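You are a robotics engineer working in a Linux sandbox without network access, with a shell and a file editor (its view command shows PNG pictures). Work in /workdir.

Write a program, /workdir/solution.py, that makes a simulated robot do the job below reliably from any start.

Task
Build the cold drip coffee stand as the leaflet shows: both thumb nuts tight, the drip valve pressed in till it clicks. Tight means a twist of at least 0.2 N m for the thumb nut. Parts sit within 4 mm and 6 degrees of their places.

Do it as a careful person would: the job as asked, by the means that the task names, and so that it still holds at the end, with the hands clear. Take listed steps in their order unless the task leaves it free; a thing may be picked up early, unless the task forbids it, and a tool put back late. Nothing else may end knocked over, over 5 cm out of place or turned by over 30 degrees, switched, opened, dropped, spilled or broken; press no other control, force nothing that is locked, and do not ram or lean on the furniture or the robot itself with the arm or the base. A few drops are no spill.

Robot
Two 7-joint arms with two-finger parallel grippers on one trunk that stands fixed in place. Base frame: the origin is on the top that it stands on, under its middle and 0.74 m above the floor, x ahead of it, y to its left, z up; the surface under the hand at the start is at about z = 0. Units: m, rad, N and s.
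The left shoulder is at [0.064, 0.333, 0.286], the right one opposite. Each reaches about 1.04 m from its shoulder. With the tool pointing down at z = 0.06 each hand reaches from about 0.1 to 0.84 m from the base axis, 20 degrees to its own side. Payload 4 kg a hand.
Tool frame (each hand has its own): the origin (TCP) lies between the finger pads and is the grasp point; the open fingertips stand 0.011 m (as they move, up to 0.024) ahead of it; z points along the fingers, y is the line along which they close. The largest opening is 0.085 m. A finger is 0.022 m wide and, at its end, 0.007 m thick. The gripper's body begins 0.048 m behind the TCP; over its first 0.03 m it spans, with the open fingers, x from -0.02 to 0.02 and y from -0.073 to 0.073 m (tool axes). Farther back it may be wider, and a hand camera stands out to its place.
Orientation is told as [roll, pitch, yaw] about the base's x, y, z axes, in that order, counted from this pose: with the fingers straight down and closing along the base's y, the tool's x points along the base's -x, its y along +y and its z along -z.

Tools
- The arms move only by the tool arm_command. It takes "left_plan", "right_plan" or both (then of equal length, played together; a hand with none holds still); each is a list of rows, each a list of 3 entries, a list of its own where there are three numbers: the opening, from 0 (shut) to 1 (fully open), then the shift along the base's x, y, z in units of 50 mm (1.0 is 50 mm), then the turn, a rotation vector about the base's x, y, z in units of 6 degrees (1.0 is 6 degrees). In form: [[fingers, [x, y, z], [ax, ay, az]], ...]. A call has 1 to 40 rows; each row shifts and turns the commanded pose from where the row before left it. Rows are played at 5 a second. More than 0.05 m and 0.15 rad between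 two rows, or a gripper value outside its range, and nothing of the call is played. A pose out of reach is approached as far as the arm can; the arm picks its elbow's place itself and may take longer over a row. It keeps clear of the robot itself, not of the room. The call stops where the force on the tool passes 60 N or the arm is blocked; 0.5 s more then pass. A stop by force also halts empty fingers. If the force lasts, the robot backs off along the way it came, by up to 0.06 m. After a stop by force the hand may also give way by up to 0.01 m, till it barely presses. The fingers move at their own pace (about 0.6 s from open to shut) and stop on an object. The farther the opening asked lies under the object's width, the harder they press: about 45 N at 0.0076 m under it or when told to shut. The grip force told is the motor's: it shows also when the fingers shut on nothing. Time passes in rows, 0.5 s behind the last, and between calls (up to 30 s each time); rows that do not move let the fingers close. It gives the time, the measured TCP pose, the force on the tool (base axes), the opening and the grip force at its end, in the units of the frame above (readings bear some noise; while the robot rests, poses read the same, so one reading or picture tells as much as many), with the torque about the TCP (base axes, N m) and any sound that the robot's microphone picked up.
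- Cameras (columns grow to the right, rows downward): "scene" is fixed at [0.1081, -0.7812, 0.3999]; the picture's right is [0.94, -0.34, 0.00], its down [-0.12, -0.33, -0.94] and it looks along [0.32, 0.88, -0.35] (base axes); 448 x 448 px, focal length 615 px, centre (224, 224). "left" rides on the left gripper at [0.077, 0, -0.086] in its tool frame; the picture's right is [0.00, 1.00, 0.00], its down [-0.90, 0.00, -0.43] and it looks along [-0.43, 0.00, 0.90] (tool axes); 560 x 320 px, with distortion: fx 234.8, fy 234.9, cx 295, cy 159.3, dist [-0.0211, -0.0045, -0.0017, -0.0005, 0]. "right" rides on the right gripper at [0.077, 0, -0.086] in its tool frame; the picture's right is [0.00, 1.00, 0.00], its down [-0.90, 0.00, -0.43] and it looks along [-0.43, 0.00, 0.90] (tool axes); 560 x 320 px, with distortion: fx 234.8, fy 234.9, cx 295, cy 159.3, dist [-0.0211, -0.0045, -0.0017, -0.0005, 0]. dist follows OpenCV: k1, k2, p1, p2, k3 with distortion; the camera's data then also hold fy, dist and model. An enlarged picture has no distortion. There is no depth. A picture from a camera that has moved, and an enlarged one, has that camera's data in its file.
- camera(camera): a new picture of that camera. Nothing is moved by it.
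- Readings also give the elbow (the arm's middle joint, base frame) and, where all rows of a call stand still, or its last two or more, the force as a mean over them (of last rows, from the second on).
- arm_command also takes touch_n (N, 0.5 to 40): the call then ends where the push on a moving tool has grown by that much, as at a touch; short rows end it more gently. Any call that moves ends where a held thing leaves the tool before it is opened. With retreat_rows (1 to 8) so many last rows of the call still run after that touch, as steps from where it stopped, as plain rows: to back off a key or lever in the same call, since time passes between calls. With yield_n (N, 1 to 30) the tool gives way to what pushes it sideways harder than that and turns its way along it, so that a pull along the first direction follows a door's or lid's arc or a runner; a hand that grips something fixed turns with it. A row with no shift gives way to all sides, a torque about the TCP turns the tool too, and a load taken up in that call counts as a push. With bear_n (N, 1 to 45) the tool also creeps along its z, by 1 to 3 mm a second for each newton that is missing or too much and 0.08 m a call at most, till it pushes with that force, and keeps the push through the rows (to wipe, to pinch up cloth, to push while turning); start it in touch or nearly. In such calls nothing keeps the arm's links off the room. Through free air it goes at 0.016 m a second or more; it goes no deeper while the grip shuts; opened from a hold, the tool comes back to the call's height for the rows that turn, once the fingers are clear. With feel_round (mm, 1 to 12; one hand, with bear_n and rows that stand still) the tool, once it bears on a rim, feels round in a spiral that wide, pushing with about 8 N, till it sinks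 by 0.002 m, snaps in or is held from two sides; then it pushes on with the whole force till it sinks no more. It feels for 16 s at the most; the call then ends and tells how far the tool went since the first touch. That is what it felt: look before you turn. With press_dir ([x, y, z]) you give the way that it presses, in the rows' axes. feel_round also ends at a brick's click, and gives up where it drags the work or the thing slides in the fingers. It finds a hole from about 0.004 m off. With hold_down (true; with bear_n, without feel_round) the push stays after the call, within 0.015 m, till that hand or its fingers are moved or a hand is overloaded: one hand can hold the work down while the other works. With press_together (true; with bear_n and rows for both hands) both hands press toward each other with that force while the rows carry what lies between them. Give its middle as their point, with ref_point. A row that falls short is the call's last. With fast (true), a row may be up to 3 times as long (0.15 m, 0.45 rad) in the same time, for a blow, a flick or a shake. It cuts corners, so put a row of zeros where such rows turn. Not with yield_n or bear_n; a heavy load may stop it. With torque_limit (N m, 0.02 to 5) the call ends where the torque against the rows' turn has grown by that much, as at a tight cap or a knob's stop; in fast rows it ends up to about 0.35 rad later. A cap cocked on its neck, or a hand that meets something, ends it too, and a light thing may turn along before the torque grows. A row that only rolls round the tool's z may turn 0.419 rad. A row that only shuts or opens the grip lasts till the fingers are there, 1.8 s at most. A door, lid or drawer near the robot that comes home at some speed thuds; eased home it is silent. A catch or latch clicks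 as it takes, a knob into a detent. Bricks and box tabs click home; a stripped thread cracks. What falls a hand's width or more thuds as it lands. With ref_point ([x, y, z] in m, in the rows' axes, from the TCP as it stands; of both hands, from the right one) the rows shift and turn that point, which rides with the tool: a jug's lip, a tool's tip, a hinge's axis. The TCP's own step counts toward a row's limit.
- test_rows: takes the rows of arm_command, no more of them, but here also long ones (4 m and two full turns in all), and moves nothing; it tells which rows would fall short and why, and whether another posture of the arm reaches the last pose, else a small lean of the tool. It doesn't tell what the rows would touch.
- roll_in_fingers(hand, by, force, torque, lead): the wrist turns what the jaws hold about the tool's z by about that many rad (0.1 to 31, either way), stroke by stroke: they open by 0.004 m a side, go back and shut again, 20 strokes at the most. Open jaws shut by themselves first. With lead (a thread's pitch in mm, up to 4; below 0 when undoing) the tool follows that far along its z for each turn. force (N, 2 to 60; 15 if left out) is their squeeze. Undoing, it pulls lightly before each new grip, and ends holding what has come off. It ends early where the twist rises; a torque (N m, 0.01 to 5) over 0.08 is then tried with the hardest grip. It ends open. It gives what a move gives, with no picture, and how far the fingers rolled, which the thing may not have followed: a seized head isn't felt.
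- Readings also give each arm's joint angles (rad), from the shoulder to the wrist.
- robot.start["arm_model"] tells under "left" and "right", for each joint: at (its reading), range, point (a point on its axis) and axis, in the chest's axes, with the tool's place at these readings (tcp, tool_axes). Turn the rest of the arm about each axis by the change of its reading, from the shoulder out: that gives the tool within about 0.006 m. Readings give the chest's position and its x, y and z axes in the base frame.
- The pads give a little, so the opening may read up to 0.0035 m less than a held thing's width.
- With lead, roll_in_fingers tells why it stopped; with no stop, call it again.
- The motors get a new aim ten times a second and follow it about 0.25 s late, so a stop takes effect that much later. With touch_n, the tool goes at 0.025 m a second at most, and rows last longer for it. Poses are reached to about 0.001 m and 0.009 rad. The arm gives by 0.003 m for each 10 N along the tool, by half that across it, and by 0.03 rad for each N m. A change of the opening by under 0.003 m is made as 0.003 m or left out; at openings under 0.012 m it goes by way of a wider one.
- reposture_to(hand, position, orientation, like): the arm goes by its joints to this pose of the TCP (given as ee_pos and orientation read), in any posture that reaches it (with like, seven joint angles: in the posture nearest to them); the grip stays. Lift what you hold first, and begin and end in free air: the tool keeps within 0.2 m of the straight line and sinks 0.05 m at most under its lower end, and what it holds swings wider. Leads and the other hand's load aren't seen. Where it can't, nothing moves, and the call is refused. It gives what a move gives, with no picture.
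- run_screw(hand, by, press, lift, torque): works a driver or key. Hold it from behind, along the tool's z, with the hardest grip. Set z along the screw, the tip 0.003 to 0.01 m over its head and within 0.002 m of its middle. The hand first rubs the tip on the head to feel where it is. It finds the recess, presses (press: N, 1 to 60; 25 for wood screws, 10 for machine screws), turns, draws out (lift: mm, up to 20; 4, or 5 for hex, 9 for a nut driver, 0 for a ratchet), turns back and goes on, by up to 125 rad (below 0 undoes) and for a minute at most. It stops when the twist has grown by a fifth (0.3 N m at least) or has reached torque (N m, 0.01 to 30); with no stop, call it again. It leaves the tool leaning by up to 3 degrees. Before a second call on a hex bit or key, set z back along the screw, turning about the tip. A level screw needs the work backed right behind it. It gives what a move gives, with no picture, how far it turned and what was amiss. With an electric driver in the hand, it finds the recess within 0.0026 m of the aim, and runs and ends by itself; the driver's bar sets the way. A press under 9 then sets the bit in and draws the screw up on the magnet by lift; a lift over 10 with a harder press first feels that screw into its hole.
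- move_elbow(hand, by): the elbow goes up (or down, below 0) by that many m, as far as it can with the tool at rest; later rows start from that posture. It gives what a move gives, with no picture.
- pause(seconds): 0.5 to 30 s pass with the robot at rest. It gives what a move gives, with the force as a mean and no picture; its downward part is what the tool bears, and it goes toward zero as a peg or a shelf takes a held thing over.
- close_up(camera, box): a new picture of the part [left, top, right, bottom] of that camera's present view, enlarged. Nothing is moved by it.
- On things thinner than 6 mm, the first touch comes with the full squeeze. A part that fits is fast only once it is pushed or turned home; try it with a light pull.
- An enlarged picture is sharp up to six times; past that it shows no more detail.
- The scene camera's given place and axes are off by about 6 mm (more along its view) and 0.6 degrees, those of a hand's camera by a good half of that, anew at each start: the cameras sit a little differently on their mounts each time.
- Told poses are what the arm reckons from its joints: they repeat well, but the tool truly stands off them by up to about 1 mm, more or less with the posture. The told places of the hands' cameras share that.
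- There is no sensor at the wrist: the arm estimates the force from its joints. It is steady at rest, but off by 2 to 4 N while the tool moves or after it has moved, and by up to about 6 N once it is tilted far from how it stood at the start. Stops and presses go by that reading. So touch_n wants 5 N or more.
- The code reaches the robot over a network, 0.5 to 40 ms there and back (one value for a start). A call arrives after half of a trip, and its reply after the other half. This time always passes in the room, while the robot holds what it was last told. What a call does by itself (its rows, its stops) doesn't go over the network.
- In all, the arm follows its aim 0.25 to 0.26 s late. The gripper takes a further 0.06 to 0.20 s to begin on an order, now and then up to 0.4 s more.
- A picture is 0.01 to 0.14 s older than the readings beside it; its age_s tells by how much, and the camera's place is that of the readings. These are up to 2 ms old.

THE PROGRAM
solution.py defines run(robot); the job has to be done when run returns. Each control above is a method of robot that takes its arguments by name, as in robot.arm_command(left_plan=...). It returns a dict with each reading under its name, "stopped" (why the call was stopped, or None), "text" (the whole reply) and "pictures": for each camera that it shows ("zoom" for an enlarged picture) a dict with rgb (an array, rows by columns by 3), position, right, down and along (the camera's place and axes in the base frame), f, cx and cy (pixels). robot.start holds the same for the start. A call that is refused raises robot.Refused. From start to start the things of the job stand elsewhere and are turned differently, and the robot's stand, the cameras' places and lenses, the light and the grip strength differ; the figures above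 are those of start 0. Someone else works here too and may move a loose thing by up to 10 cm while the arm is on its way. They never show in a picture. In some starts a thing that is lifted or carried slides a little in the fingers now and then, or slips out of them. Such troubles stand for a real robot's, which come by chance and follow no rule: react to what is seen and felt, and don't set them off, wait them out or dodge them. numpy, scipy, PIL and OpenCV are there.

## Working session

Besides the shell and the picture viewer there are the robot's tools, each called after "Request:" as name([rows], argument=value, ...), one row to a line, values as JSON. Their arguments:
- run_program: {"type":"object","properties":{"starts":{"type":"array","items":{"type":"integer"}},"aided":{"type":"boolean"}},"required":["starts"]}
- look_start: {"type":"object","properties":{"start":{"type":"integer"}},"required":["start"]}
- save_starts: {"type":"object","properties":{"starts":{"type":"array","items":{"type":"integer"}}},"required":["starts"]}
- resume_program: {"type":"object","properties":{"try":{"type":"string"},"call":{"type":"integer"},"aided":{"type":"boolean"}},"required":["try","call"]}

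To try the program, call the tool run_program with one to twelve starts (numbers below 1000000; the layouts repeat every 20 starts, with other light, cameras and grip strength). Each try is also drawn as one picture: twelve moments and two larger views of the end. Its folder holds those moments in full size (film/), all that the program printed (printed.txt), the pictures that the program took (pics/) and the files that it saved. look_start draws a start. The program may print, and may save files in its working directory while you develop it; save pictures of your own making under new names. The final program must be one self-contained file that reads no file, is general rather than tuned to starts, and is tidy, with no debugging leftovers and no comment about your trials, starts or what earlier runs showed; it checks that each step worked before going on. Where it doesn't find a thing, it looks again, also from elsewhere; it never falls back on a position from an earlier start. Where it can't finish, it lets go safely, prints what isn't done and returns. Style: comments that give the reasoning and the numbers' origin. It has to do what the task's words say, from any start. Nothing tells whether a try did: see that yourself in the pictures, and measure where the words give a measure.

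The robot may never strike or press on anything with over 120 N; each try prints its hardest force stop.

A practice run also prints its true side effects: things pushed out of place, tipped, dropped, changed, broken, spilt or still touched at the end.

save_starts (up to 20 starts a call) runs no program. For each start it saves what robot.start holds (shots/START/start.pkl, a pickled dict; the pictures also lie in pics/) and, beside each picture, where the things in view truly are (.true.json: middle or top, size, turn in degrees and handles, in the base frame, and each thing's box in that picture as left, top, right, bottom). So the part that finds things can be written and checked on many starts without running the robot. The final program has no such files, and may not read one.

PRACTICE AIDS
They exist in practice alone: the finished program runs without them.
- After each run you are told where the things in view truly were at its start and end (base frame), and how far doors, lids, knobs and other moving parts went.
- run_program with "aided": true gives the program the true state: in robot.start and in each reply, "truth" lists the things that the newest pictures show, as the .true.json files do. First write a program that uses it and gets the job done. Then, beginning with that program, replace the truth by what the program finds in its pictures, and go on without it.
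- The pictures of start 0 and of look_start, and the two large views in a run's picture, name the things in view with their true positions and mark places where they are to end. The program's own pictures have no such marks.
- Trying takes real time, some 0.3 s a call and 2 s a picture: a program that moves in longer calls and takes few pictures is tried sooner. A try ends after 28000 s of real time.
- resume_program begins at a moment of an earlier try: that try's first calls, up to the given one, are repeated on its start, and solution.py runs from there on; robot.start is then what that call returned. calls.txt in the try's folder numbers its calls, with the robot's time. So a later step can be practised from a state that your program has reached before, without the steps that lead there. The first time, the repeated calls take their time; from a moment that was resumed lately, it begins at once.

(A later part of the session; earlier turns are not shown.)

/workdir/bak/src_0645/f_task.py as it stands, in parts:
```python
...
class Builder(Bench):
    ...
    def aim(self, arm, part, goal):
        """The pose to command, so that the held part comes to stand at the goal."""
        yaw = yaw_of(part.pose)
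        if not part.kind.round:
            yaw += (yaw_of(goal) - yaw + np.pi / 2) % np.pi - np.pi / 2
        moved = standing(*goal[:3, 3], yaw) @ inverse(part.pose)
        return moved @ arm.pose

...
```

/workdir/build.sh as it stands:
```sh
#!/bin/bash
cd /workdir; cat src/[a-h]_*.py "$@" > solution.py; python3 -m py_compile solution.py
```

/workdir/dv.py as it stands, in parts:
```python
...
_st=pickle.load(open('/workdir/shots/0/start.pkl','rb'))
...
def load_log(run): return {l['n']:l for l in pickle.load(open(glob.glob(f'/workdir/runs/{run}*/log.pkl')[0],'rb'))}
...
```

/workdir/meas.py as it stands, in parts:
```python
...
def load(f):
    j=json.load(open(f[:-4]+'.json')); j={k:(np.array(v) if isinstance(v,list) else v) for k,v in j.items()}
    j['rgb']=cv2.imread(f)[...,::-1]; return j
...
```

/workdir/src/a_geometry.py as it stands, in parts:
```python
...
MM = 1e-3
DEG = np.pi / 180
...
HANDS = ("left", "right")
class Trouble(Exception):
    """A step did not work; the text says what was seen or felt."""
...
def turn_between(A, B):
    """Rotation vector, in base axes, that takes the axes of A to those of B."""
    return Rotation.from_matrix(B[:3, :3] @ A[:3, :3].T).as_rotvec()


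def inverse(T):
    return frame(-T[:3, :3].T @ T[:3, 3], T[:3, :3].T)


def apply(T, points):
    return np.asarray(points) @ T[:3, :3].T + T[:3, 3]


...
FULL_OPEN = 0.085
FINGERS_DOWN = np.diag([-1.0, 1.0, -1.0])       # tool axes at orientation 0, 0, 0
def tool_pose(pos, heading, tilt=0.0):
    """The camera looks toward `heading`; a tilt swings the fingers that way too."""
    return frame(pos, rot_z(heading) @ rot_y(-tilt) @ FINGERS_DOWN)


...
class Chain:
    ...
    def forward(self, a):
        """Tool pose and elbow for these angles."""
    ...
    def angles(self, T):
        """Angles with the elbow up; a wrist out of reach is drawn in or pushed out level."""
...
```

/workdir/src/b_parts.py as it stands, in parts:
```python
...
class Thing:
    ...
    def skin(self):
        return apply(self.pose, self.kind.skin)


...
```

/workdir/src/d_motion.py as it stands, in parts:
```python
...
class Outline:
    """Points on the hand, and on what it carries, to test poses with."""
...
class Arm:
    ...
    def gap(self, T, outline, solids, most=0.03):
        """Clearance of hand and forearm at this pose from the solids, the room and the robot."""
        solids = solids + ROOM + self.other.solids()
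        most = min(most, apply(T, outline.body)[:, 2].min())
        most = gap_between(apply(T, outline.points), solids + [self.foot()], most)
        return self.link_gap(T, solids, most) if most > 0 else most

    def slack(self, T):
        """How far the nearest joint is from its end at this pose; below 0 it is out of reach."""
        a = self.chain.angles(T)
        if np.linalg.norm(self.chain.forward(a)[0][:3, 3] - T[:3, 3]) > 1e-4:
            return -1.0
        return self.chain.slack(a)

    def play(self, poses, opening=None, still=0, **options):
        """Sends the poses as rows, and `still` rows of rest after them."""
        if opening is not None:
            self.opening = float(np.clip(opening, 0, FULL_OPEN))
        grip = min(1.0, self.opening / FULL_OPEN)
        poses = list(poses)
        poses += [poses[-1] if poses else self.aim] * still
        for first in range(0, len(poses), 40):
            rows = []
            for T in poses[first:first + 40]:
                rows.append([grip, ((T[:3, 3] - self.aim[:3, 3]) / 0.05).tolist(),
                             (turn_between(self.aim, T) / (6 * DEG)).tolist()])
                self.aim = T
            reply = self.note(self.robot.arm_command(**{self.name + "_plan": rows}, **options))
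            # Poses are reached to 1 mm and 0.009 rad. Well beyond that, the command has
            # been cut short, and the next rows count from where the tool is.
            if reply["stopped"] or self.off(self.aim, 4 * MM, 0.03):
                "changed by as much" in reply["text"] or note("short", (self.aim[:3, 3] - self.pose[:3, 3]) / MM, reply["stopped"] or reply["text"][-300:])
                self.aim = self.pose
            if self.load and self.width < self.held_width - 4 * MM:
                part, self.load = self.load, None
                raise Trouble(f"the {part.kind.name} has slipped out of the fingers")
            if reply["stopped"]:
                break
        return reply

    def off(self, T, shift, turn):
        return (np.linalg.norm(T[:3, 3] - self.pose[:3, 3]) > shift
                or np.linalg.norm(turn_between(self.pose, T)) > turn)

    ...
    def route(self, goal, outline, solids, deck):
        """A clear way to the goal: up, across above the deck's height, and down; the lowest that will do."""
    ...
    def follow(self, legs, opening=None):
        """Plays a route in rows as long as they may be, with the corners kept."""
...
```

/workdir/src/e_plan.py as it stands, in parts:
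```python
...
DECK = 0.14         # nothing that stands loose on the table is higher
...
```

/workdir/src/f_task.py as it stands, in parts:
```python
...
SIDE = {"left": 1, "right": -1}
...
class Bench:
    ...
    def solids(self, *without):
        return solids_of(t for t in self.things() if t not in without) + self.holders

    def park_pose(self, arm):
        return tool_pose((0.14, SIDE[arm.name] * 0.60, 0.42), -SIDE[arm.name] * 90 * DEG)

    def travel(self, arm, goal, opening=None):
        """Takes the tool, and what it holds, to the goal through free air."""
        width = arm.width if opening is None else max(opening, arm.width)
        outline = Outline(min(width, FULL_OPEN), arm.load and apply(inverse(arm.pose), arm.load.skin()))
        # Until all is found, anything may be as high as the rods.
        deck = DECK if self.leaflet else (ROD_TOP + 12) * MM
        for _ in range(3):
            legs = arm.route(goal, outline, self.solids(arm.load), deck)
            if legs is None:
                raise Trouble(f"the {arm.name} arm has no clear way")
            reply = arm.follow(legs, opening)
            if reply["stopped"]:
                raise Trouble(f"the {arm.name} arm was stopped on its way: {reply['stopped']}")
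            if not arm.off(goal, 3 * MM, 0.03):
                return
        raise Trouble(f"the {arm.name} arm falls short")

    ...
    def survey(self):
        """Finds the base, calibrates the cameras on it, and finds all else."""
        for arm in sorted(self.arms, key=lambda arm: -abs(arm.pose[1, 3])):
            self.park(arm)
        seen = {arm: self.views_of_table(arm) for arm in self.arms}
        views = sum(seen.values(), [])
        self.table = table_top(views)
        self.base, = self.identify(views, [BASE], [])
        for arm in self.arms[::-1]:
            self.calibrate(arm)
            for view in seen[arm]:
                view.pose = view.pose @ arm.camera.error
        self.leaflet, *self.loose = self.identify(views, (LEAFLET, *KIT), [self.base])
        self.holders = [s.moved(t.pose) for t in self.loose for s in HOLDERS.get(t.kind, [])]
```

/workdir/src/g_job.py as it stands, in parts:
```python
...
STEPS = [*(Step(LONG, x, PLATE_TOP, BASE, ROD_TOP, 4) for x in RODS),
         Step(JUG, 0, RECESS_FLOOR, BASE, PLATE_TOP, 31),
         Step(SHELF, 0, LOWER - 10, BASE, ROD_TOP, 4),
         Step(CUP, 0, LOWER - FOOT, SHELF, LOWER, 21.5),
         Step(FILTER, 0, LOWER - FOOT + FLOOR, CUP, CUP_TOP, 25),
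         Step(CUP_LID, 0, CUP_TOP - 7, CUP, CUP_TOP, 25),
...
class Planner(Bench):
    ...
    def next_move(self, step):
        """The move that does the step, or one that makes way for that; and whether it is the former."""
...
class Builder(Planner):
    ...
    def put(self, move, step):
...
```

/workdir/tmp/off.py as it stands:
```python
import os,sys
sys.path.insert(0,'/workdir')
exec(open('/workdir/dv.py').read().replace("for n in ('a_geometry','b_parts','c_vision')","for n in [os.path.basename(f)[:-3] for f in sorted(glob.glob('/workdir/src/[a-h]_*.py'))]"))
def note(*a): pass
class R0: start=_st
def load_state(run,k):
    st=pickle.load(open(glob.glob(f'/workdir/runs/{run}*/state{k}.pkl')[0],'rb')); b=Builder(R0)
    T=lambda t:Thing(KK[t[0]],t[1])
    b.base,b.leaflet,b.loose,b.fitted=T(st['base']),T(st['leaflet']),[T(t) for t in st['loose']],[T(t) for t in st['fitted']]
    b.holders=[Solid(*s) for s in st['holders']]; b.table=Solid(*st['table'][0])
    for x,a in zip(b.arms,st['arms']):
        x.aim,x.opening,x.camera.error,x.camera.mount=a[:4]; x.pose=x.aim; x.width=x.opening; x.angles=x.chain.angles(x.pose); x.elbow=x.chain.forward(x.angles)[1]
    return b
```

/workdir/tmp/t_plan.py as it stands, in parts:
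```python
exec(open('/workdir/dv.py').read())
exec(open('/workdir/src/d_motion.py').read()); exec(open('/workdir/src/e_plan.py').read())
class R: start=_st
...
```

Request:
run_program(starts=[0], aided=true)

```text
start 0: the program ran to its end; ended at 508 s after 231 calls; force stops 0; side effects: ct short is still touched; picture: runs/025_start0/film.png
truly, at the start (base frame, m): stand base middle [0.176, 0.121, 0.132], turned -128.0 degrees; long sleeve middle [0.587, 0.453, 0.07], turned -90.0 degrees; short sleeve middle [0.586, 0.353, 0.053], turned -90.0 degrees; stand shelf middle [0.395, 0.323, 0.017], turned -70.0 degrees; long sleeve middle [0.586, 0.403, 0.07], turned -90.0 degrees; short sleeve middle [0.586, 0.303, 0.053], turned -90.0 degrees; stand shelf middle [0.48, 0.353, 0.017], turned -70.0 degrees; coffee jug middle [0.462, 0.129, 0.046], turned 176.0 degrees; grounds cup middle [0.384, -0.002, 0.034], turned 121.0 degrees; water tank middle [0.445, -0.126, 0.051], turned 133.0 degrees; steel filter middle [0.345, 0.188, 0.023], turned 168.0 degrees; cup lid middle [0.465, -0.277, 0.008], turned 30.0 degrees; tank lid middle [0.294, -0.246, 0.008], turned -179.0 degrees; thumb nut middle [0.291, 0.389, 0.007], turned 1.0 degrees; thumb nut middle [0.33, 0.615, 0.007], turned 122.0 degrees; drip valve middle [0.488, -0.019, 0.066], turned -90.0 degrees
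truly, at the end (base frame, m): stand base middle [0.176, 0.121, 0.132], turned -128.0 degrees; long sleeve middle [0.133, 0.065, 0.082], turned 171.0 degrees; short sleeve middle [0.248, 0.14, 0.305], turned 86.0 degrees; stand shelf middle [0.395, 0.323, 0.017], turned -70.0 degrees; long sleeve middle [0.218, 0.176, 0.082], turned -30.0 degrees; short sleeve middle [0.584, 0.303, 0.053], turned -90.0 degrees; stand shelf middle [0.176, 0.12, 0.147], turned -128.0 degrees; coffee jug middle [0.176, 0.122, 0.062], turned -54.0 degrees; grounds cup middle [0.175, 0.12, 0.17], turned 122.0 degrees; water tank middle [0.445, -0.126, 0.051], turned 133.0 degrees; steel filter middle [0.175, 0.119, 0.179], turned 138.0 degrees; cup lid middle [0.176, 0.121, 0.205], turned -10.0 degrees; tank lid middle [0.294, -0.246, 0.008], turned -179.0 degrees; thumb nut middle [0.291, 0.389, 0.007], turned 1.0 degrees; thumb nut middle [0.33, 0.615, 0.007], turned 122.0 degrees; drip valve middle [0.488, -0.019, 0.066], turned -90.0 degrees
0 1 2 3 4 5 6 ENDED Refused('row 1 steps farther than a row can; nothing moved')
```

```bash
cd /workdir && sed -n '/== state 2/,$p' runs/025*/notes.txt | cut -c1-170
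```

```text
== state 2 at call 91
STEP jug True right 50.00 0.00 0.66
  #21 locate jug: sup 0.49 n 224 shift [0.6  0.44 0.  ] turn [0. 0. 0.]
  lower 111.30 False [  -0.35    0.26 -109.35] [ 0.2 -2.   1.1]
  #22 locate jug: sup 0.41 n 222 shift [-0.69  0.19  0.  ] turn [0. 0. 0.]
  grip 55.90 [ 1.  -2.4  0.2]
  #23 held jug: sup 0.50 n 183 shift [-0.17 -0.09 -0.26] turn [0.   0.01 0.  ]
  #24 locate base+: sup 0.71 n 125 shift [ 0.12 -0.72  0.13] turn [-0.05 -0.04  0.17]
  #25 held jug: sup 0.49 n 184 shift [-0.09 -0.02 -0.04] turn [-0.   -0.03 -0.  ]
  lower 249.89 False [   0.31   -0.07 -248.04] [-0.6  0.  -1. ]
  #26 held jug: sup 0.39 n 184 shift [-0.21 -0.05  0.15] turn [ 0.   -0.07 -0.  ]
  #27 locate base: sup 0.74 n 129 shift [-0.07  0.24 -0.24] turn [-0.01  0.08  0.15]
  lower 17.34 True [  0.5   -0.05 -10.1 ] [ 0.4 -0.4  2.6]
  lower 4.94 True [ 0.5  -0.35 -0.1 ] [-0.2 -0.5  3. ]
  seat -0.16 [ 0.2  -0.26]
  #29 locate jug: sup 0.61 n 92 shift [-0.27 -0.16  0.05] turn [0. 0. 0.]
== state 3 at call 116
STEP shelf True left 0.00 20.00 0.68
  #30 locate shelf: sup 0.76 n 224 shift [-0.64 -1.01  0.  ] turn [ 0.    0.   -0.05]
  lower 127.81 False [  -0.63   -0.4  -127.38] [-1.   1.5  2.1]
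  #31 locate shelf: sup 0.68 n 166 shift [0.23 0.01 0.  ] turn [ 0.    0.   -0.08]
  grip 55.90 [-0.3  1.7  2.7]
  #32 held shelf: sup 0.73 n 149 shift [ 0.12  0.05 -0.19] turn [0. 0. 0.]
  #33 locate base+: sup 0.79 n 29 shift [ 0.18 -0.81  0.  ] turn [-0.   -0.   -0.23]
  aside [18.22 23.83 30.  ] 0.92
  #34 locate base: sup 0.74 n 134 shift [-0.79 -0.02  0.07] turn [-0.03  0.02 -0.05]
  #35 held shelf: sup 0.74 n 148 shift [-0.23 -0.13 -0.1 ] turn [-0.   -0.29 -0.  ]
  #36 held shelf: sup 0.79 n 149 shift [ 0.05  0.01 -0.11] turn [-0.   -0.14  0.  ]
  #37 locate base: sup 0.83 n 62 shift [-0.09 -0.09 -0.06] turn [-0.02 -0.   -0.01]
  lower 10.66 False [-0.65 -0.11 -9.69] [ 0.7 -0.6  2.4]
  lower 112.36 False [  -0.45   -0.21 -112.12] [-0.2  0.1  3.7]
  lower 8.26 True [-0.25 -0.41 -3.26] [ 1.3 -0.1  2.8]
  lower 4.78 True [-0.15 -0.41  0.  ] [0.6 0.1 2.7]
  seat -0.22 [-0.11 -0.34]
  #39 locate shelf: sup 0.82 n 119 shift [-0.52  0.14 -0.42] turn [0. 0. 0.]
== state 4 at call 141
STEP grounds cup True right 0.00 0.00 1.00
  #40 locate grounds cup: sup 0.78 n 189 shift [0.48 0.72 0.  ] turn [0. 0. 0.]
  lower 94.45 False [  0.55  -0.09 -94.34] [1.6 1.6 0.6]
  #41 locate grounds cup: sup 0.72 n 189 shift [-0.23 -0.35  0.  ] turn [0. 0. 0.]
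  grip 54.40 [ 0.6  0.4 -0.1]
  #42 held grounds cup: sup 0.73 n 144 shift [ 0.14 -0.36  0.04] turn [-0. -0. -0.]
  #43 locate base+: sup 0.63 n 474 shift [-0.57  0.76 -0.28] turn [-0.11 -0.09  0.1 ]
  aside [30.    0.06  0.  ] 0.94
  #44 locate shelf: sup 0.82 n 116 shift [0.28 0.14 0.15] turn [-0.   -0.    0.11]
  #45 held grounds cup: sup 0.76 n 144 shift [-0.15  0.06  0.15] turn [0.   0.08 0.  ]
  lower 117.00 False [   0.59    0.14 -117.95] [ 0.7  0.4 -0.9]
  #46 held grounds cup: sup 0.73 n 143 shift [ 0.23 -0.11 -0.27] turn [-0.   -0.12 -0.  ]
  #47 locate shelf: sup 0.72 n 86 shift [-0.53  0.03 -0.48] turn [-0.02  0.01 -0.17]
  lower 24.32 True [  0.52   0.11 -19.98] [-0.1  1.5  0.4]
  lower 5.02 True [0.52 0.21 0.1 ] [-0.1  1.   0.6]
  seat 0.12 [0.7 0.6]
  #49 locate grounds cup: sup 0.75 n 162 shift [ 0.57  0.59 -0.05] turn [0. 0. 0.]
== state 5 at call 166
STEP filter True left 0.00 0.00 1.00
  #50 locate filter: sup 0.84 n 162 shift [ 2.43 -1.09  0.  ] turn [0. 0. 0.]
  lower 109.00 False [  -0.33   -0.66 -110.4 ] [0.6 1.  1.3]
  #51 locate filter: sup 0.76 n 126 shift [0.19 0.42 0.  ] turn [0. 0. 0.]
  grip 11.60 [0.6 1.1 1.3]
  #52 held filter: sup 0.81 n 97 shift [0.   0.09 0.24] turn [0.   0.14 0.  ]
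  #53 locate base+: sup 0.73 n 534 shift [ 0.33 -0.78 -0.04] turn [ 0.    0.02 -0.1 ]
  aside [30.    0.15  0.  ] 0.94
  #54 locate grounds cup: sup 0.80 n 146 shift [ 0.43 -0.04  0.14] turn [ 0.    0.01 -0.  ]
  #55 held filter: sup 0.84 n 97 shift [-0.03 -0.03  0.16] turn [0.   0.07 0.  ]
  lower 64.20 False [ -0.42  -1.02 -64.74] [0.7 1.3 2.4]
  #56 held filter: sup 0.83 n 97 shift [-0.04 -0.01  0.05] turn [0.   0.03 0.  ]
  #57 locate grounds cup: sup 0.75 n 101 shift [0.07 0.42 0.11] turn [0.02 0.01 0.  ]
  lower 8.95 False [-0.53 -1.75 -9.95] [-0.9  0.8  3.6]
  lower 38.05 False [ -0.53  -1.45 -38.8 ] [1.2 0.9 2.4]
  lower 9.25 True [-0.53 -1.05 -4.86] [1.  1.  3.1]
  lower 5.15 True [-0.53 -1.25  0.  ] [1.  1.7 3.4]
  seat 0.15 [-0.78 -1.13]
  #59 locate filter: sup 0.77 n 29 shift [-0.49 -1.6  -0.21] turn [0. 0. 0.]
== state 6 at call 194
STEP cup lid True right 0.00 0.00 1.00
  #60 locate cup lid: sup 0.87 n 130 shift [-0.27 -0.01  0.  ] turn [0. 0. 0.]
  lower 130.95 False [   0.06    0.16 -129.14] [ 0. -1. -1.]
  #61 locate cup lid: sup 0.78 n 130 shift [ 0.   -0.06  0.  ] turn [0. 0. 0.]
  grip 54.10 [ 0.  -1.1 -0.9]
  #62 held cup lid: sup 0.78 n 98 shift [ 0.11  0.02 -0.07] turn [-0.    0.06  0.  ]
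  #63 locate base+: sup 0.61 n 572 shift [-0.29  0.54 -0.67] turn [-0.04 -0.16  0.01]
  aside [30.    0.12  0.  ] 0.94
  #64 locate grounds cup: sup 0.82 n 131 shift [-0.95 -0.52  0.04] turn [-0. -0.  0.]
  #65 held cup lid: sup 0.83 n 98 shift [ 0.04  0.01 -0.04] turn [0.   0.03 0.  ]
  lower 66.19 False [  0.22   0.58 -64.34] [ 0.5 -0.5 -0.4]
  #66 held cup lid: sup 0.80 n 98 shift [-0.05  0.01  0.03] turn [-0.    0.02  0.  ]
  #67 locate grounds cup: sup 0.79 n 87 shift [ 0.07  0.43 -0.01] turn [ 0.05 -0.01 -0.  ]
  lower 18.02 True [ -0.39   0.45 -10.98] [ 1.  -1.5  1.4]
  lower 5.02 True [-0.49  0.65  0.  ] [ 0.3 -2.   1.2]
  seat 0.02 [-0.24  0.78]
  #69 locate cup lid: sup 0.82 n 103 shift [ 0.16 -0.02 -0.17] turn [0. 0. 0.]
== state 7 at call 219
STEP short sleeve True left 45.00 0.00 1.00
  #70 locate short sleeve: sup 0.88 n 82 shift [0.73 0.16 0.  ] turn [0. 0. 0.]
  lower 83.15 False [ -0.92  -1.46 -83.32] [-0.5  1.8  3.7]
  #71 locate short sleeve: sup 0.92 n 91 shift [0.29 0.11 0.  ] turn [0. 0. 0.]
  grip 17.70 [0.1 2.1 3.9]
  #72 held short sleeve: sup 0.89 n 56 shift [ 0.03 -0.19  0.01] turn [0.   0.07 0.  ]
   TEXT arm_command left hand out of reach, approached as far as the arm can: row 29 (row 29: joint 1 at its end (1 is at the shoulder); short by 0.011 m and 0.122 rad)
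  short [-33.67  26.42  45.96] ght_finger_force: 0.1
right_joint angles: [-1.038, -0.082, 0.227, 1.574, 0.014, 1.655, -0.304]
right_elbow: [0.0391, -0.3051, 0.7049]
left joints allow a turn about the tool's z of: [3.316, -2.793]
chest position: [-0.0, 0.0001, 0.2858]
chest axes: [[1.0, 0.0, 0.0], [0.0, 1.0, 0.0], [0.0, 0.0, 1.0]]
Traceback (most recent call last):
  File "solution.py", line 1640, in run
    b.do(STEPS[k]); print(k,end=' ')
    ~~~~^^^^^^^^^^
  File "solution.py", line 1549, in do
    return self.put(move, step)
           ~~~~~~~~^^^^^^^^^^^^
  File "solution.py", line 1496, in put
    self.travel(arm, move.put.above)
    ~~~~~~~~~~~^^^^^^^^^^^^^^^^^^^^^
  File "solution.py", line 1146, in travel
    reply = arm.follow(legs, opening)
  File "solution.py", line 1002, in follow
    return self.play(poses[1:], opening, still=2)
           ~~~~~~~~~^^^^^^^^^^^^^^^^^^^^^^^^^^^^^
  File "solution.py", line 931, in play
    reply = self.note(self.robot.arm_command(**{self.name + "_plan": rows}, **options))
                      ~~~~~~~~~~~~~~~~~~~~~~^^^^^^^^^^^^^^^^^^^^^^^^^^^^^^^^^^^^^^^^^^
  File "solution.py", line 1613, in f
    CALLS[0]+=1; x=getattr(s.r,n)(**k)
                   ~~~~~~~~~~~~~~^^^^^
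Refused: row 1 steps farther than a row can; nothing moved
```

```bash
cd /workdir && tail -5 runs/025*/calls.txt; cat > tmp/t1.py <<'E'
exec(open('/workdir/tmp/off.py').read())
print(_st['arm_model']['left']['range'],_st['arm_model']['right']['range'])
L=load_log('025'); b=load_state('025',7)
b.arms[1].pose=b.arms[1].aim=b.park_pose(b.arms[1])
move,final=b.next_move(STEPS[7]); arm=move.arm
print(arm.chain.signs)
arm.aim=arm.pose=L[72]['tool']; arm.angles=arm.chain.angles(arm.pose); arm.width=0.018
part=move.part; part.pose=L[72]['things'][0][1]; arm.load=part
outline=Outline(0.018,apply(inverse(arm.pose),part.skin()))
legs=arm.route(move.put.above,outline,b.solids(part),DECK)
arm.play=lambda poses,*a,**k: poses
for i,T in enumerate(arm.follow(legs)): print(i+1,T[:3,3],arm.chain.angles(T))
E
python3 tmp/t1.py; ls runs/025*/pics | tail -2
```

```text
226 497.4 s close_up
227 498.9 s arm_command
228 500.6 s arm_command
229 500.7 s close_up
230 507.6 s arm_command
[[-3.05433, 3.05433], [-2.19911, 2.19911], [-3.05433, 3.05433], [0.03491, 2.53073], [-3.05433, 3.05433], [-2.04204, 2.04204], [-3.05433, 3.05433]] [[-3.05433, 3.05433], [-2.19911, 2.19911], [-3.05433, 3.05433], [0.03491, 2.53073], [-3.05433, 3.05433], [-2.04204, 2.04204], [-3.05433, 3.05433]]
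[-1.  1.  1.  1.  1.  1.  1.]
1 [0.582 0.357 0.203] [ 0.482  0.663  0.     1.582 -0.857  1.196 -0.981]
2 [0.582 0.357 0.22 ] [ 0.482  0.638  0.     1.564 -0.845  1.224 -1.015]
3 [0.571 0.331 0.223] [ 0.429  0.622  0.     1.567 -0.809  1.242 -0.966]
4 [0.559 0.306 0.226] [ 0.377  0.605  0.     1.57  -0.772  1.261 -0.918]
5 [0.546 0.283 0.229] [ 0.324  0.588  0.     1.574 -0.736  1.279 -0.869]
6 [0.532 0.262 0.232] [ 0.271  0.571  0.     1.577 -0.7    1.298 -0.82 ]
7 [0.517 0.243 0.234] [ 0.219  0.554  0.     1.58  -0.664  1.316 -0.772]
8 [0.501 0.225 0.237] [ 0.166  0.538  0.     1.583 -0.627  1.335 -0.723]
9 [0.485 0.209 0.24 ] [ 0.114  0.521  0.     1.586 -0.591  1.353 -0.674]
10 [0.469 0.195 0.243] [ 0.061  0.504  0.     1.59  -0.555  1.371 -0.626]
11 [0.452 0.183 0.246] [ 0.008  0.487  0.     1.593 -0.518  1.39  -0.577]
12 [0.436 0.172 0.249] [-0.044  0.471  0.     1.596 -0.482  1.408 -0.528]
13 [0.42  0.163 0.253] [-0.097  0.454  0.     1.599 -0.446  1.427 -0.48 ]
14 [0.404 0.155 0.256] [-0.149  0.437  0.     1.602 -0.41   1.445 -0.431]
15 [0.388 0.148 0.26 ] [-0.202  0.42   0.     1.605 -0.373  1.464 -0.382]
16 [0.373 0.143 0.264] [-0.254  0.403  0.     1.609 -0.337  1.482 -0.334]
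17 [0.359 0.14  0.268] [-0.307  0.387  0.     1.612 -0.301  1.501 -0.285]
18 [0.345 0.137 0.272] [-0.36   0.37   0.     1.615 -0.264  1.519 -0.236]
19 [0.332 0.135 0.277] [-0.412  0.353  0.     1.618 -0.228  1.538 -0.187]
20 [0.319 0.134 0.281] [-0.465  0.336  0.     1.621 -0.192  1.556 -0.139]
21 [0.308 0.134 0.286] [-0.517  0.32   0.     1.625 -0.156  1.574 -0.09 ]
22 [0.297 0.134 0.292] [-0.57   0.303  0.     1.628 -0.119  1.593 -0.041]
23 [0.287 0.135 0.297] [-0.623  0.286  0.     1.631 -0.083  1.611  0.007]
24 [0.277 0.137 0.304] [-0.686  0.266  0.     1.635 -0.039  1.634  0.066]
25 [0.267 0.139 0.312] [-0.749  0.246  0.     1.639  0.004  1.656  0.124]
26 [0.259 0.142 0.32 ] [-0.812  0.226  0.     1.642  0.048  1.678  0.183]
27 [0.251 0.145 0.328] [-0.875  0.205  0.     1.646  0.091  1.7    0.241]
28 [0.245 0.147 0.337] [-0.938  0.185  0.     1.65   0.135  1.722  0.299]
29 [0.24  0.15  0.346] [-1.001  0.165  0.     1.654  0.178  1.744  0.358]
30 [0.235 0.152 0.356] [-1.064  0.145  0.     1.658  0.222  1.766  0.416]
31 [0.231 0.155 0.366] [-1.127  0.125  0.     1.661  0.265  1.789  0.475]
32 [0.228 0.157 0.376] [-1.19   0.105  0.     1.665  0.309  1.811  0.533]
33 [0.225 0.158 0.387] [-1.254  0.085  0.     1.669  0.352  1.833  0.592]
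34 [0.223 0.159 0.398] [-1.317  0.064  0.     1.673  0.396  1.855  0.65 ]
35 [0.22  0.16  0.411] [-1.39   0.041  0.     1.677  0.447  1.881  0.718]
36 [0.218 0.161 0.425] [-1.464  0.017  0.     1.682  0.498  1.907  0.786]
37 [0.217 0.161 0.439] [-1.538 -0.006  0.     1.686  0.548  1.933  0.854]
38 [0.215 0.161 0.453] [-1.611 -0.03   0.     1.691  0.599  1.958  0.923]
39 [0.212 0.172 0.422] [-1.622 -0.019  0.     1.8    0.579  1.9    0.859]
40 [0.212 0.172 0.384] [-1.622  0.006  0.     1.901  0.56   1.794  0.788]
41 [0.212 0.172 0.365] [-1.622  0.023  0.     1.948  0.553  1.739  0.753]
263_zoom.json
263_zoom.png
```

```bash
cd /workdir && cat > tmp/probe.py <<'E'

import pickle
np.set_printoptions(precision=2, suppress=True, linewidth=200)
def note(*a): print(*a)
def run(robot):
    st=pickle.load(open('/workdir/runs/025_start0/state7.pkl','rb'))
    robot.start=dict(robot.start); robot.start['pictures']={h:a[4] for h,a in zip(HANDS,st['arms'])}
    b=Builder(robot); arm=b.arms[0]; arm.opening=0
    poses=pickle.load(open('/workdir/tmp/poses.pkl','rb'))
    print('start',arm.angles,arm.chain.angles(arm.pose))
    rows=[];aim=arm.aim
    for T in poses[:40]:
        rows.append([0, ((T[:3, 3] - aim[:3, 3]) / 0.05).tolist(),(turn_between(aim, T) / (6 * DEG)).tolist()]); aim=T
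    r=robot.test_rows(left_plan=rows); print([k for k in r if not k.startswith(('left_','right_','chest'))], r['text'][:700])
    for k in range(0,28,4):
        r=arm.play(poses[k:k+4]); print(k+4,arm.angles,arm.chain.angles(arm.pose)[[0,1]],arm.elbow)
    def rep():
        T=arm.aim
        r=arm.note(robot.reposture_to(hand='left',position=T[:3,3].tolist(),orientation=Rotation.from_matrix(T[:3,:3]@FINGERS_DOWN).as_euler('xyz').tolist(),like=(arm.chain.angles(T)*arm.chain.signs).tolist()))
        print('rep',r['clock'],r['stopped'],arm.angles,arm.chain.angles(T),(arm.pose[:3,3]-T[:3,3])/MM,[l for l in r['text'].split('\n') if not l.startswith(('left_','right_','chest'))])
    rep()
    for k in range(28,41,3):
        r=arm.play(poses[k:k+3]); print(k+3,arm.angles,arm.chain.angles(arm.pose)[[0,1]],arm.elbow)
E
cat >> tmp/t1.py <<'E'
pickle.dump(arm.follow(legs),open('tmp/poses.pkl','wb'))
E
python3 tmp/t1.py >/dev/null; ./build.sh tmp/probe.py
```

```text
(no output)
```

Request:
resume_program(try="025_start0", call=229)

```text
start 0: the program crashed; ended at 510 s after 9 calls; force stops 0; side effects: ct short is still touched; picture: runs/026_start0/film.png
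truly, at the start (base frame, m): stand base middle [0.176, 0.121, 0.132], turned -128.0 degrees; long sleeve middle [0.587, 0.453, 0.07], turned -90.0 degrees; short sleeve middle [0.586, 0.353, 0.053], turned -90.0 degrees; stand shelf middle [0.395, 0.323, 0.017], turned -70.0 degrees; long sleeve middle [0.586, 0.403, 0.07], turned -90.0 degrees; short sleeve middle [0.586, 0.303, 0.053], turned -90.0 degrees; stand shelf middle [0.48, 0.353, 0.017], turned -70.0 degrees; coffee jug middle [0.462, 0.129, 0.046], turned 176.0 degrees; grounds cup middle [0.384, -0.002, 0.034], turned 121.0 degrees; water tank middle [0.445, -0.126, 0.051], turned 133.0 degrees; steel filter middle [0.345, 0.188, 0.023], turned 168.0 degrees; cup lid middle [0.465, -0.277, 0.008], turned 30.0 degrees; tank lid middle [0.294, -0.246, 0.008], turned -179.0 degrees; thumb nut middle [0.291, 0.389, 0.007], turned 1.0 degrees; thumb nut middle [0.33, 0.615, 0.007], turned 122.0 degrees; drip valve middle [0.488, -0.019, 0.066], turned -90.0 degrees
truly, at the end (base frame, m): stand base middle [0.176, 0.121, 0.132], turned -128.0 degrees; long sleeve middle [0.133, 0.065, 0.082], turned 171.0 degrees; short sleeve middle [0.247, 0.142, 0.302], turned 86.0 degrees; stand shelf middle [0.395, 0.323, 0.017], turned -70.0 degrees; long sleeve middle [0.218, 0.176, 0.082], turned -30.0 degrees; short sleeve middle [0.584, 0.303, 0.053], turned -90.0 degrees; stand shelf middle [0.176, 0.12, 0.147], turned -128.0 degrees; coffee jug middle [0.176, 0.122, 0.062], turned -54.0 degrees; grounds cup middle [0.175, 0.12, 0.17], turned 122.0 degrees; water tank middle [0.445, -0.126, 0.051], turned 133.0 degrees; steel filter middle [0.175, 0.119, 0.179], turned 138.0 degrees; cup lid middle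 [0.176, 0.121, 0.205], turned -10.0 degrees; tank lid middle [0.294, -0.246, 0.008], turned -179.0 degrees; thumb nut middle [0.291, 0.389, 0.007], turned 1.0 degrees; thumb nut middle [0.33, 0.615, 0.007], turned 122.0 degrees; drip valve middle [0.488, -0.019, 0.066], turned -90.0 degrees
start [-2.04 -1.    2.06  1.64  0.06  0.85 -1.63] [ 0.48  0.72  0.    1.61 -0.88  1.14 -0.91]
['stopped', 'text', 'left hand would fall short', 'pictures'] left hand would fall short: row 29, 30, 31, 32, 33, 35, 39, 40 (row 29: joint 1 at its end (1 is at the shoulder); short by 0.006 m and 0.07 rad; another posture of the arm reaches the last pose)
4 [-2.1  -0.9   1.97  1.6   0.08  1.01 -1.6 ] [0.38 0.6 ] [0.24 0.6  0.55]
8 [-2.27 -0.88  1.88  1.61  0.19  1.16 -1.44] [0.17 0.54] [0.28 0.57 0.56]
12 [-2.43 -0.85  1.78  1.62  0.27  1.32 -1.27] [-0.04  0.47] [0.3  0.53 0.57]
16 [-2.58 -0.82  1.69  1.64  0.35  1.47 -1.1 ] [-0.25  0.4 ] [0.32 0.48 0.58]
20 [-2.75 -0.79  1.61  1.65  0.41  1.63 -0.92] [-0.47  0.34] [0.34 0.43 0.58]
24 [-2.91 -0.77  1.5   1.67  0.47  1.8  -0.75] [-0.69  0.26] [0.34 0.38 0.59]
28 [-3.06 -0.6   1.54  1.68  0.46  1.91 -0.35] [-0.94  0.18] [0.29 0.34 0.64]
Traceback (most recent call last):
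  File "solution.py", line 1589, in run
    rep()
    ~~~^^
  File "solution.py", line 1587, in rep
    r=arm.note(robot.reposture_to(hand='left',position=T[:3,3].tolist(),orientation=Rotation.from_matrix(T[:3,:3]@FINGERS_DOWN).as_euler('xyz').tolist(),like=(arm.chain.angles(T)*arm.chain.signs).tolist()))
               ~~~~~~~~~~~~~~~~~~^^^^^^^^^^^^^^^^^^^^^^^^^^^^^^^^^^^^^^^^^^^^^^^^^^^^^^^^^^^^^^^^^^^^^^^^^^^^^^^^^^^^^^^^^^^^^^^^^^^^^^^^^^^^^^^^^^^^^^^^^^^^^^^^^^^^^^^^^^^^^^^^^^^^^^^^^^^^^^^^^^^^^^^^^^^^
Refused: it found no way there; nothing moved
```

```bash
cd /workdir && python3 - <<'E'
p='src/d_motion.py'; s=open(p).read()
old=s[s.index("            if reply[\"stopped\"] or self.off(self.aim, 4 * MM, 0.03):"):s.index("    def off(self, T, shift, turn):")]
new='''            cut_short = reply["stopped"] or self.off(self.aim, 4 * MM, 0.03)
            if cut_short:
                "changed by as much" in reply["text"] or note("short", (self.aim[:3, 3] - self.pose[:3, 3]) / MM, reply["stopped"])
                self.aim = self.pose
            self.check_load()
            if cut_short:
                break
        return reply

    def check_load(self):
        if self.load and self.width < self.held_width - 4 * MM:
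            part, self.load = self.load, None
            raise Trouble(f"the {part.kind.name} has slipped out of the fingers")

    def straighten(self):
        """The arm lets its elbow drift sideways. This puts it back on top, where the planning has it."""
        planned = self.chain.angles(self.aim)
        note("posture", self.name, self.angles, planned[[1, 6]], (self.elbow - self.chain.forward(planned)[1]) / MM)
        if abs(self.angles[2]) < 0.25:
            return
        with contextlib.suppress(self.robot.Refused):
            if abs(planned[1]) > 0.25 and planned[1] * self.angles[1] > 0:
                self.note(self.robot.move_elbow(hand=self.name, by=0.3))
            else:
                # With the upper arm upright, the elbow's height does not settle the joints.
                orientation = Rotation.from_matrix(self.aim[:3, :3] @ FINGERS_DOWN).as_euler("xyz")
                self.note(self.robot.reposture_to(hand=self.name, position=self.aim[:3, 3].tolist(),
                                                  orientation=orientation.tolist(),
                                                  like=(planned * self.chain.signs).tolist()))
        note("   now", self.angles, (self.elbow - self.chain.forward(planned)[1]) / MM, (self.pose[:3, 3] - self.aim[:3, 3]) / MM)
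        self.check_load()

'''
s=s.replace(old,new); open(p,'w').write(s)
p='src/f_task.py'; s=open(p).read()
s=s.replace("return tool_pose((0.14, SIDE[arm.name] * 0.60, 0.42), -SIDE[arm.name] * 90 * DEG)","return tool_pose((0.37, SIDE[arm.name] * 0.62, 0.40), -SIDE[arm.name] * 90 * DEG)")
s=s.replace('''                raise Trouble(f"the {arm.name} arm was stopped on its way: {reply['stopped']}")
''','''                raise Trouble(f"the {arm.name} arm was stopped on its way: {reply['stopped']}")
            arm.straighten()
''')
s=s.replace('''        for arm in sorted(self.arms, key=lambda arm: -abs(arm.pose[1, 3])):
''','''        for arm in sorted(self.arms, key=lambda arm: -abs(arm.pose[1, 3])):
            arm.straighten()
''')
open(p,'w').write(s)
E
cat > tmp/t2.py <<'E'
exec(open('/workdir/tmp/off.py').read())
b=load_state('025',7)
for a in b.arms: T=b.park_pose(a); print(a.chain.angles(T),a.slack(T),a.gap(T,Outline(FULL_OPEN),[],0.1))
a=b.arms[0]
for x, y in ((0.24, 0.50), (0.46, 0.46), (0.46, 0.18), (0.24, 0.12)):
    print(a.chain.angles(tool_pose((x,y+0.02,0.38),-90*DEG,-8*DEG)))
E
python3 tmp/t2.py; ./build.sh src/dev.py
```

```text
[ 0.752  0.266  0.     1.249  0.     1.627 -0.819] 0.4149545935205998 0.051182144302381376
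[-0.752  0.266  0.     1.248  0.     1.627  0.819] 0.41461315579452473 0.1
[ 0.684 -0.196  0.     1.805  0.109  1.445 -0.896]
[ 0.261  0.239  0.     1.357  0.135  1.509 -1.316]
[-0.409  0.293  0.     1.285  0.128  1.619 -1.977]
[-0.913 -0.046  0.     1.679  0.085  1.619 -2.485]
```

Request:
run_program(starts=[0], aided=true)

```text
start 0: the program ran to its end; ended at 1293 s after 492 calls; force stops 0; side effects: none; picture: runs/027_start0/film.png
truly, at the start (base frame, m): stand base middle [0.176, 0.121, 0.132], turned -128.0 degrees; long sleeve middle [0.587, 0.453, 0.07], turned -90.0 degrees; short sleeve middle [0.586, 0.353, 0.053], turned -90.0 degrees; stand shelf middle [0.395, 0.323, 0.017], turned -70.0 degrees; long sleeve middle [0.586, 0.403, 0.07], turned -90.0 degrees; short sleeve middle [0.586, 0.303, 0.053], turned -90.0 degrees; stand shelf middle [0.48, 0.353, 0.017], turned -70.0 degrees; coffee jug middle [0.462, 0.129, 0.046], turned 176.0 degrees; grounds cup middle [0.384, -0.002, 0.034], turned 121.0 degrees; water tank middle [0.445, -0.126, 0.051], turned 133.0 degrees; steel filter middle [0.345, 0.188, 0.023], turned 168.0 degrees; cup lid middle [0.465, -0.277, 0.008], turned 30.0 degrees; tank lid middle [0.294, -0.246, 0.008], turned -179.0 degrees; thumb nut middle [0.291, 0.389, 0.007], turned 1.0 degrees; thumb nut middle [0.33, 0.615, 0.007], turned 122.0 degrees; drip valve middle [0.488, -0.019, 0.066], turned -90.0 degrees
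truly, at the end (base frame, m): stand base middle [0.176, 0.121, 0.132], turned -128.0 degrees; long sleeve middle [0.133, 0.065, 0.082], turned 170.0 degrees; short sleeve middle [0.218, 0.176, 0.194], turned 20.0 degrees; stand shelf middle [0.176, 0.12, 0.147], turned -127.0 degrees; long sleeve middle [0.218, 0.176, 0.082], turned -30.0 degrees; short sleeve middle [0.133, 0.065, 0.194], turned -171.0 degrees; stand shelf middle [0.176, 0.12, 0.242], turned -128.0 degrees; coffee jug middle [0.176, 0.121, 0.062], turned -53.0 degrees; grounds cup middle [0.177, 0.121, 0.17], turned 122.0 degrees; water tank middle [0.176, 0.12, 0.281], turned 63.0 degrees; steel filter middle [0.177, 0.121, 0.178], turned 138.0 degrees; cup lid middle [0.177, 0.121, 0.204], turned -9.0 degrees; tank lid middle [0.176, 0.12, 0.332], turned -180.0 degrees; thumb nut middle [0.133, 0.065, 0.254], turned -10.0 degrees; thumb nut middle [0.219, 0.176, 0.254], turned 97.0 degrees; drip valve middle [0.176, 0.12, 0.296], turned 7.0 degrees
0 1 2 3 4 5 6 7 8 9 10 11 12 13 14
```

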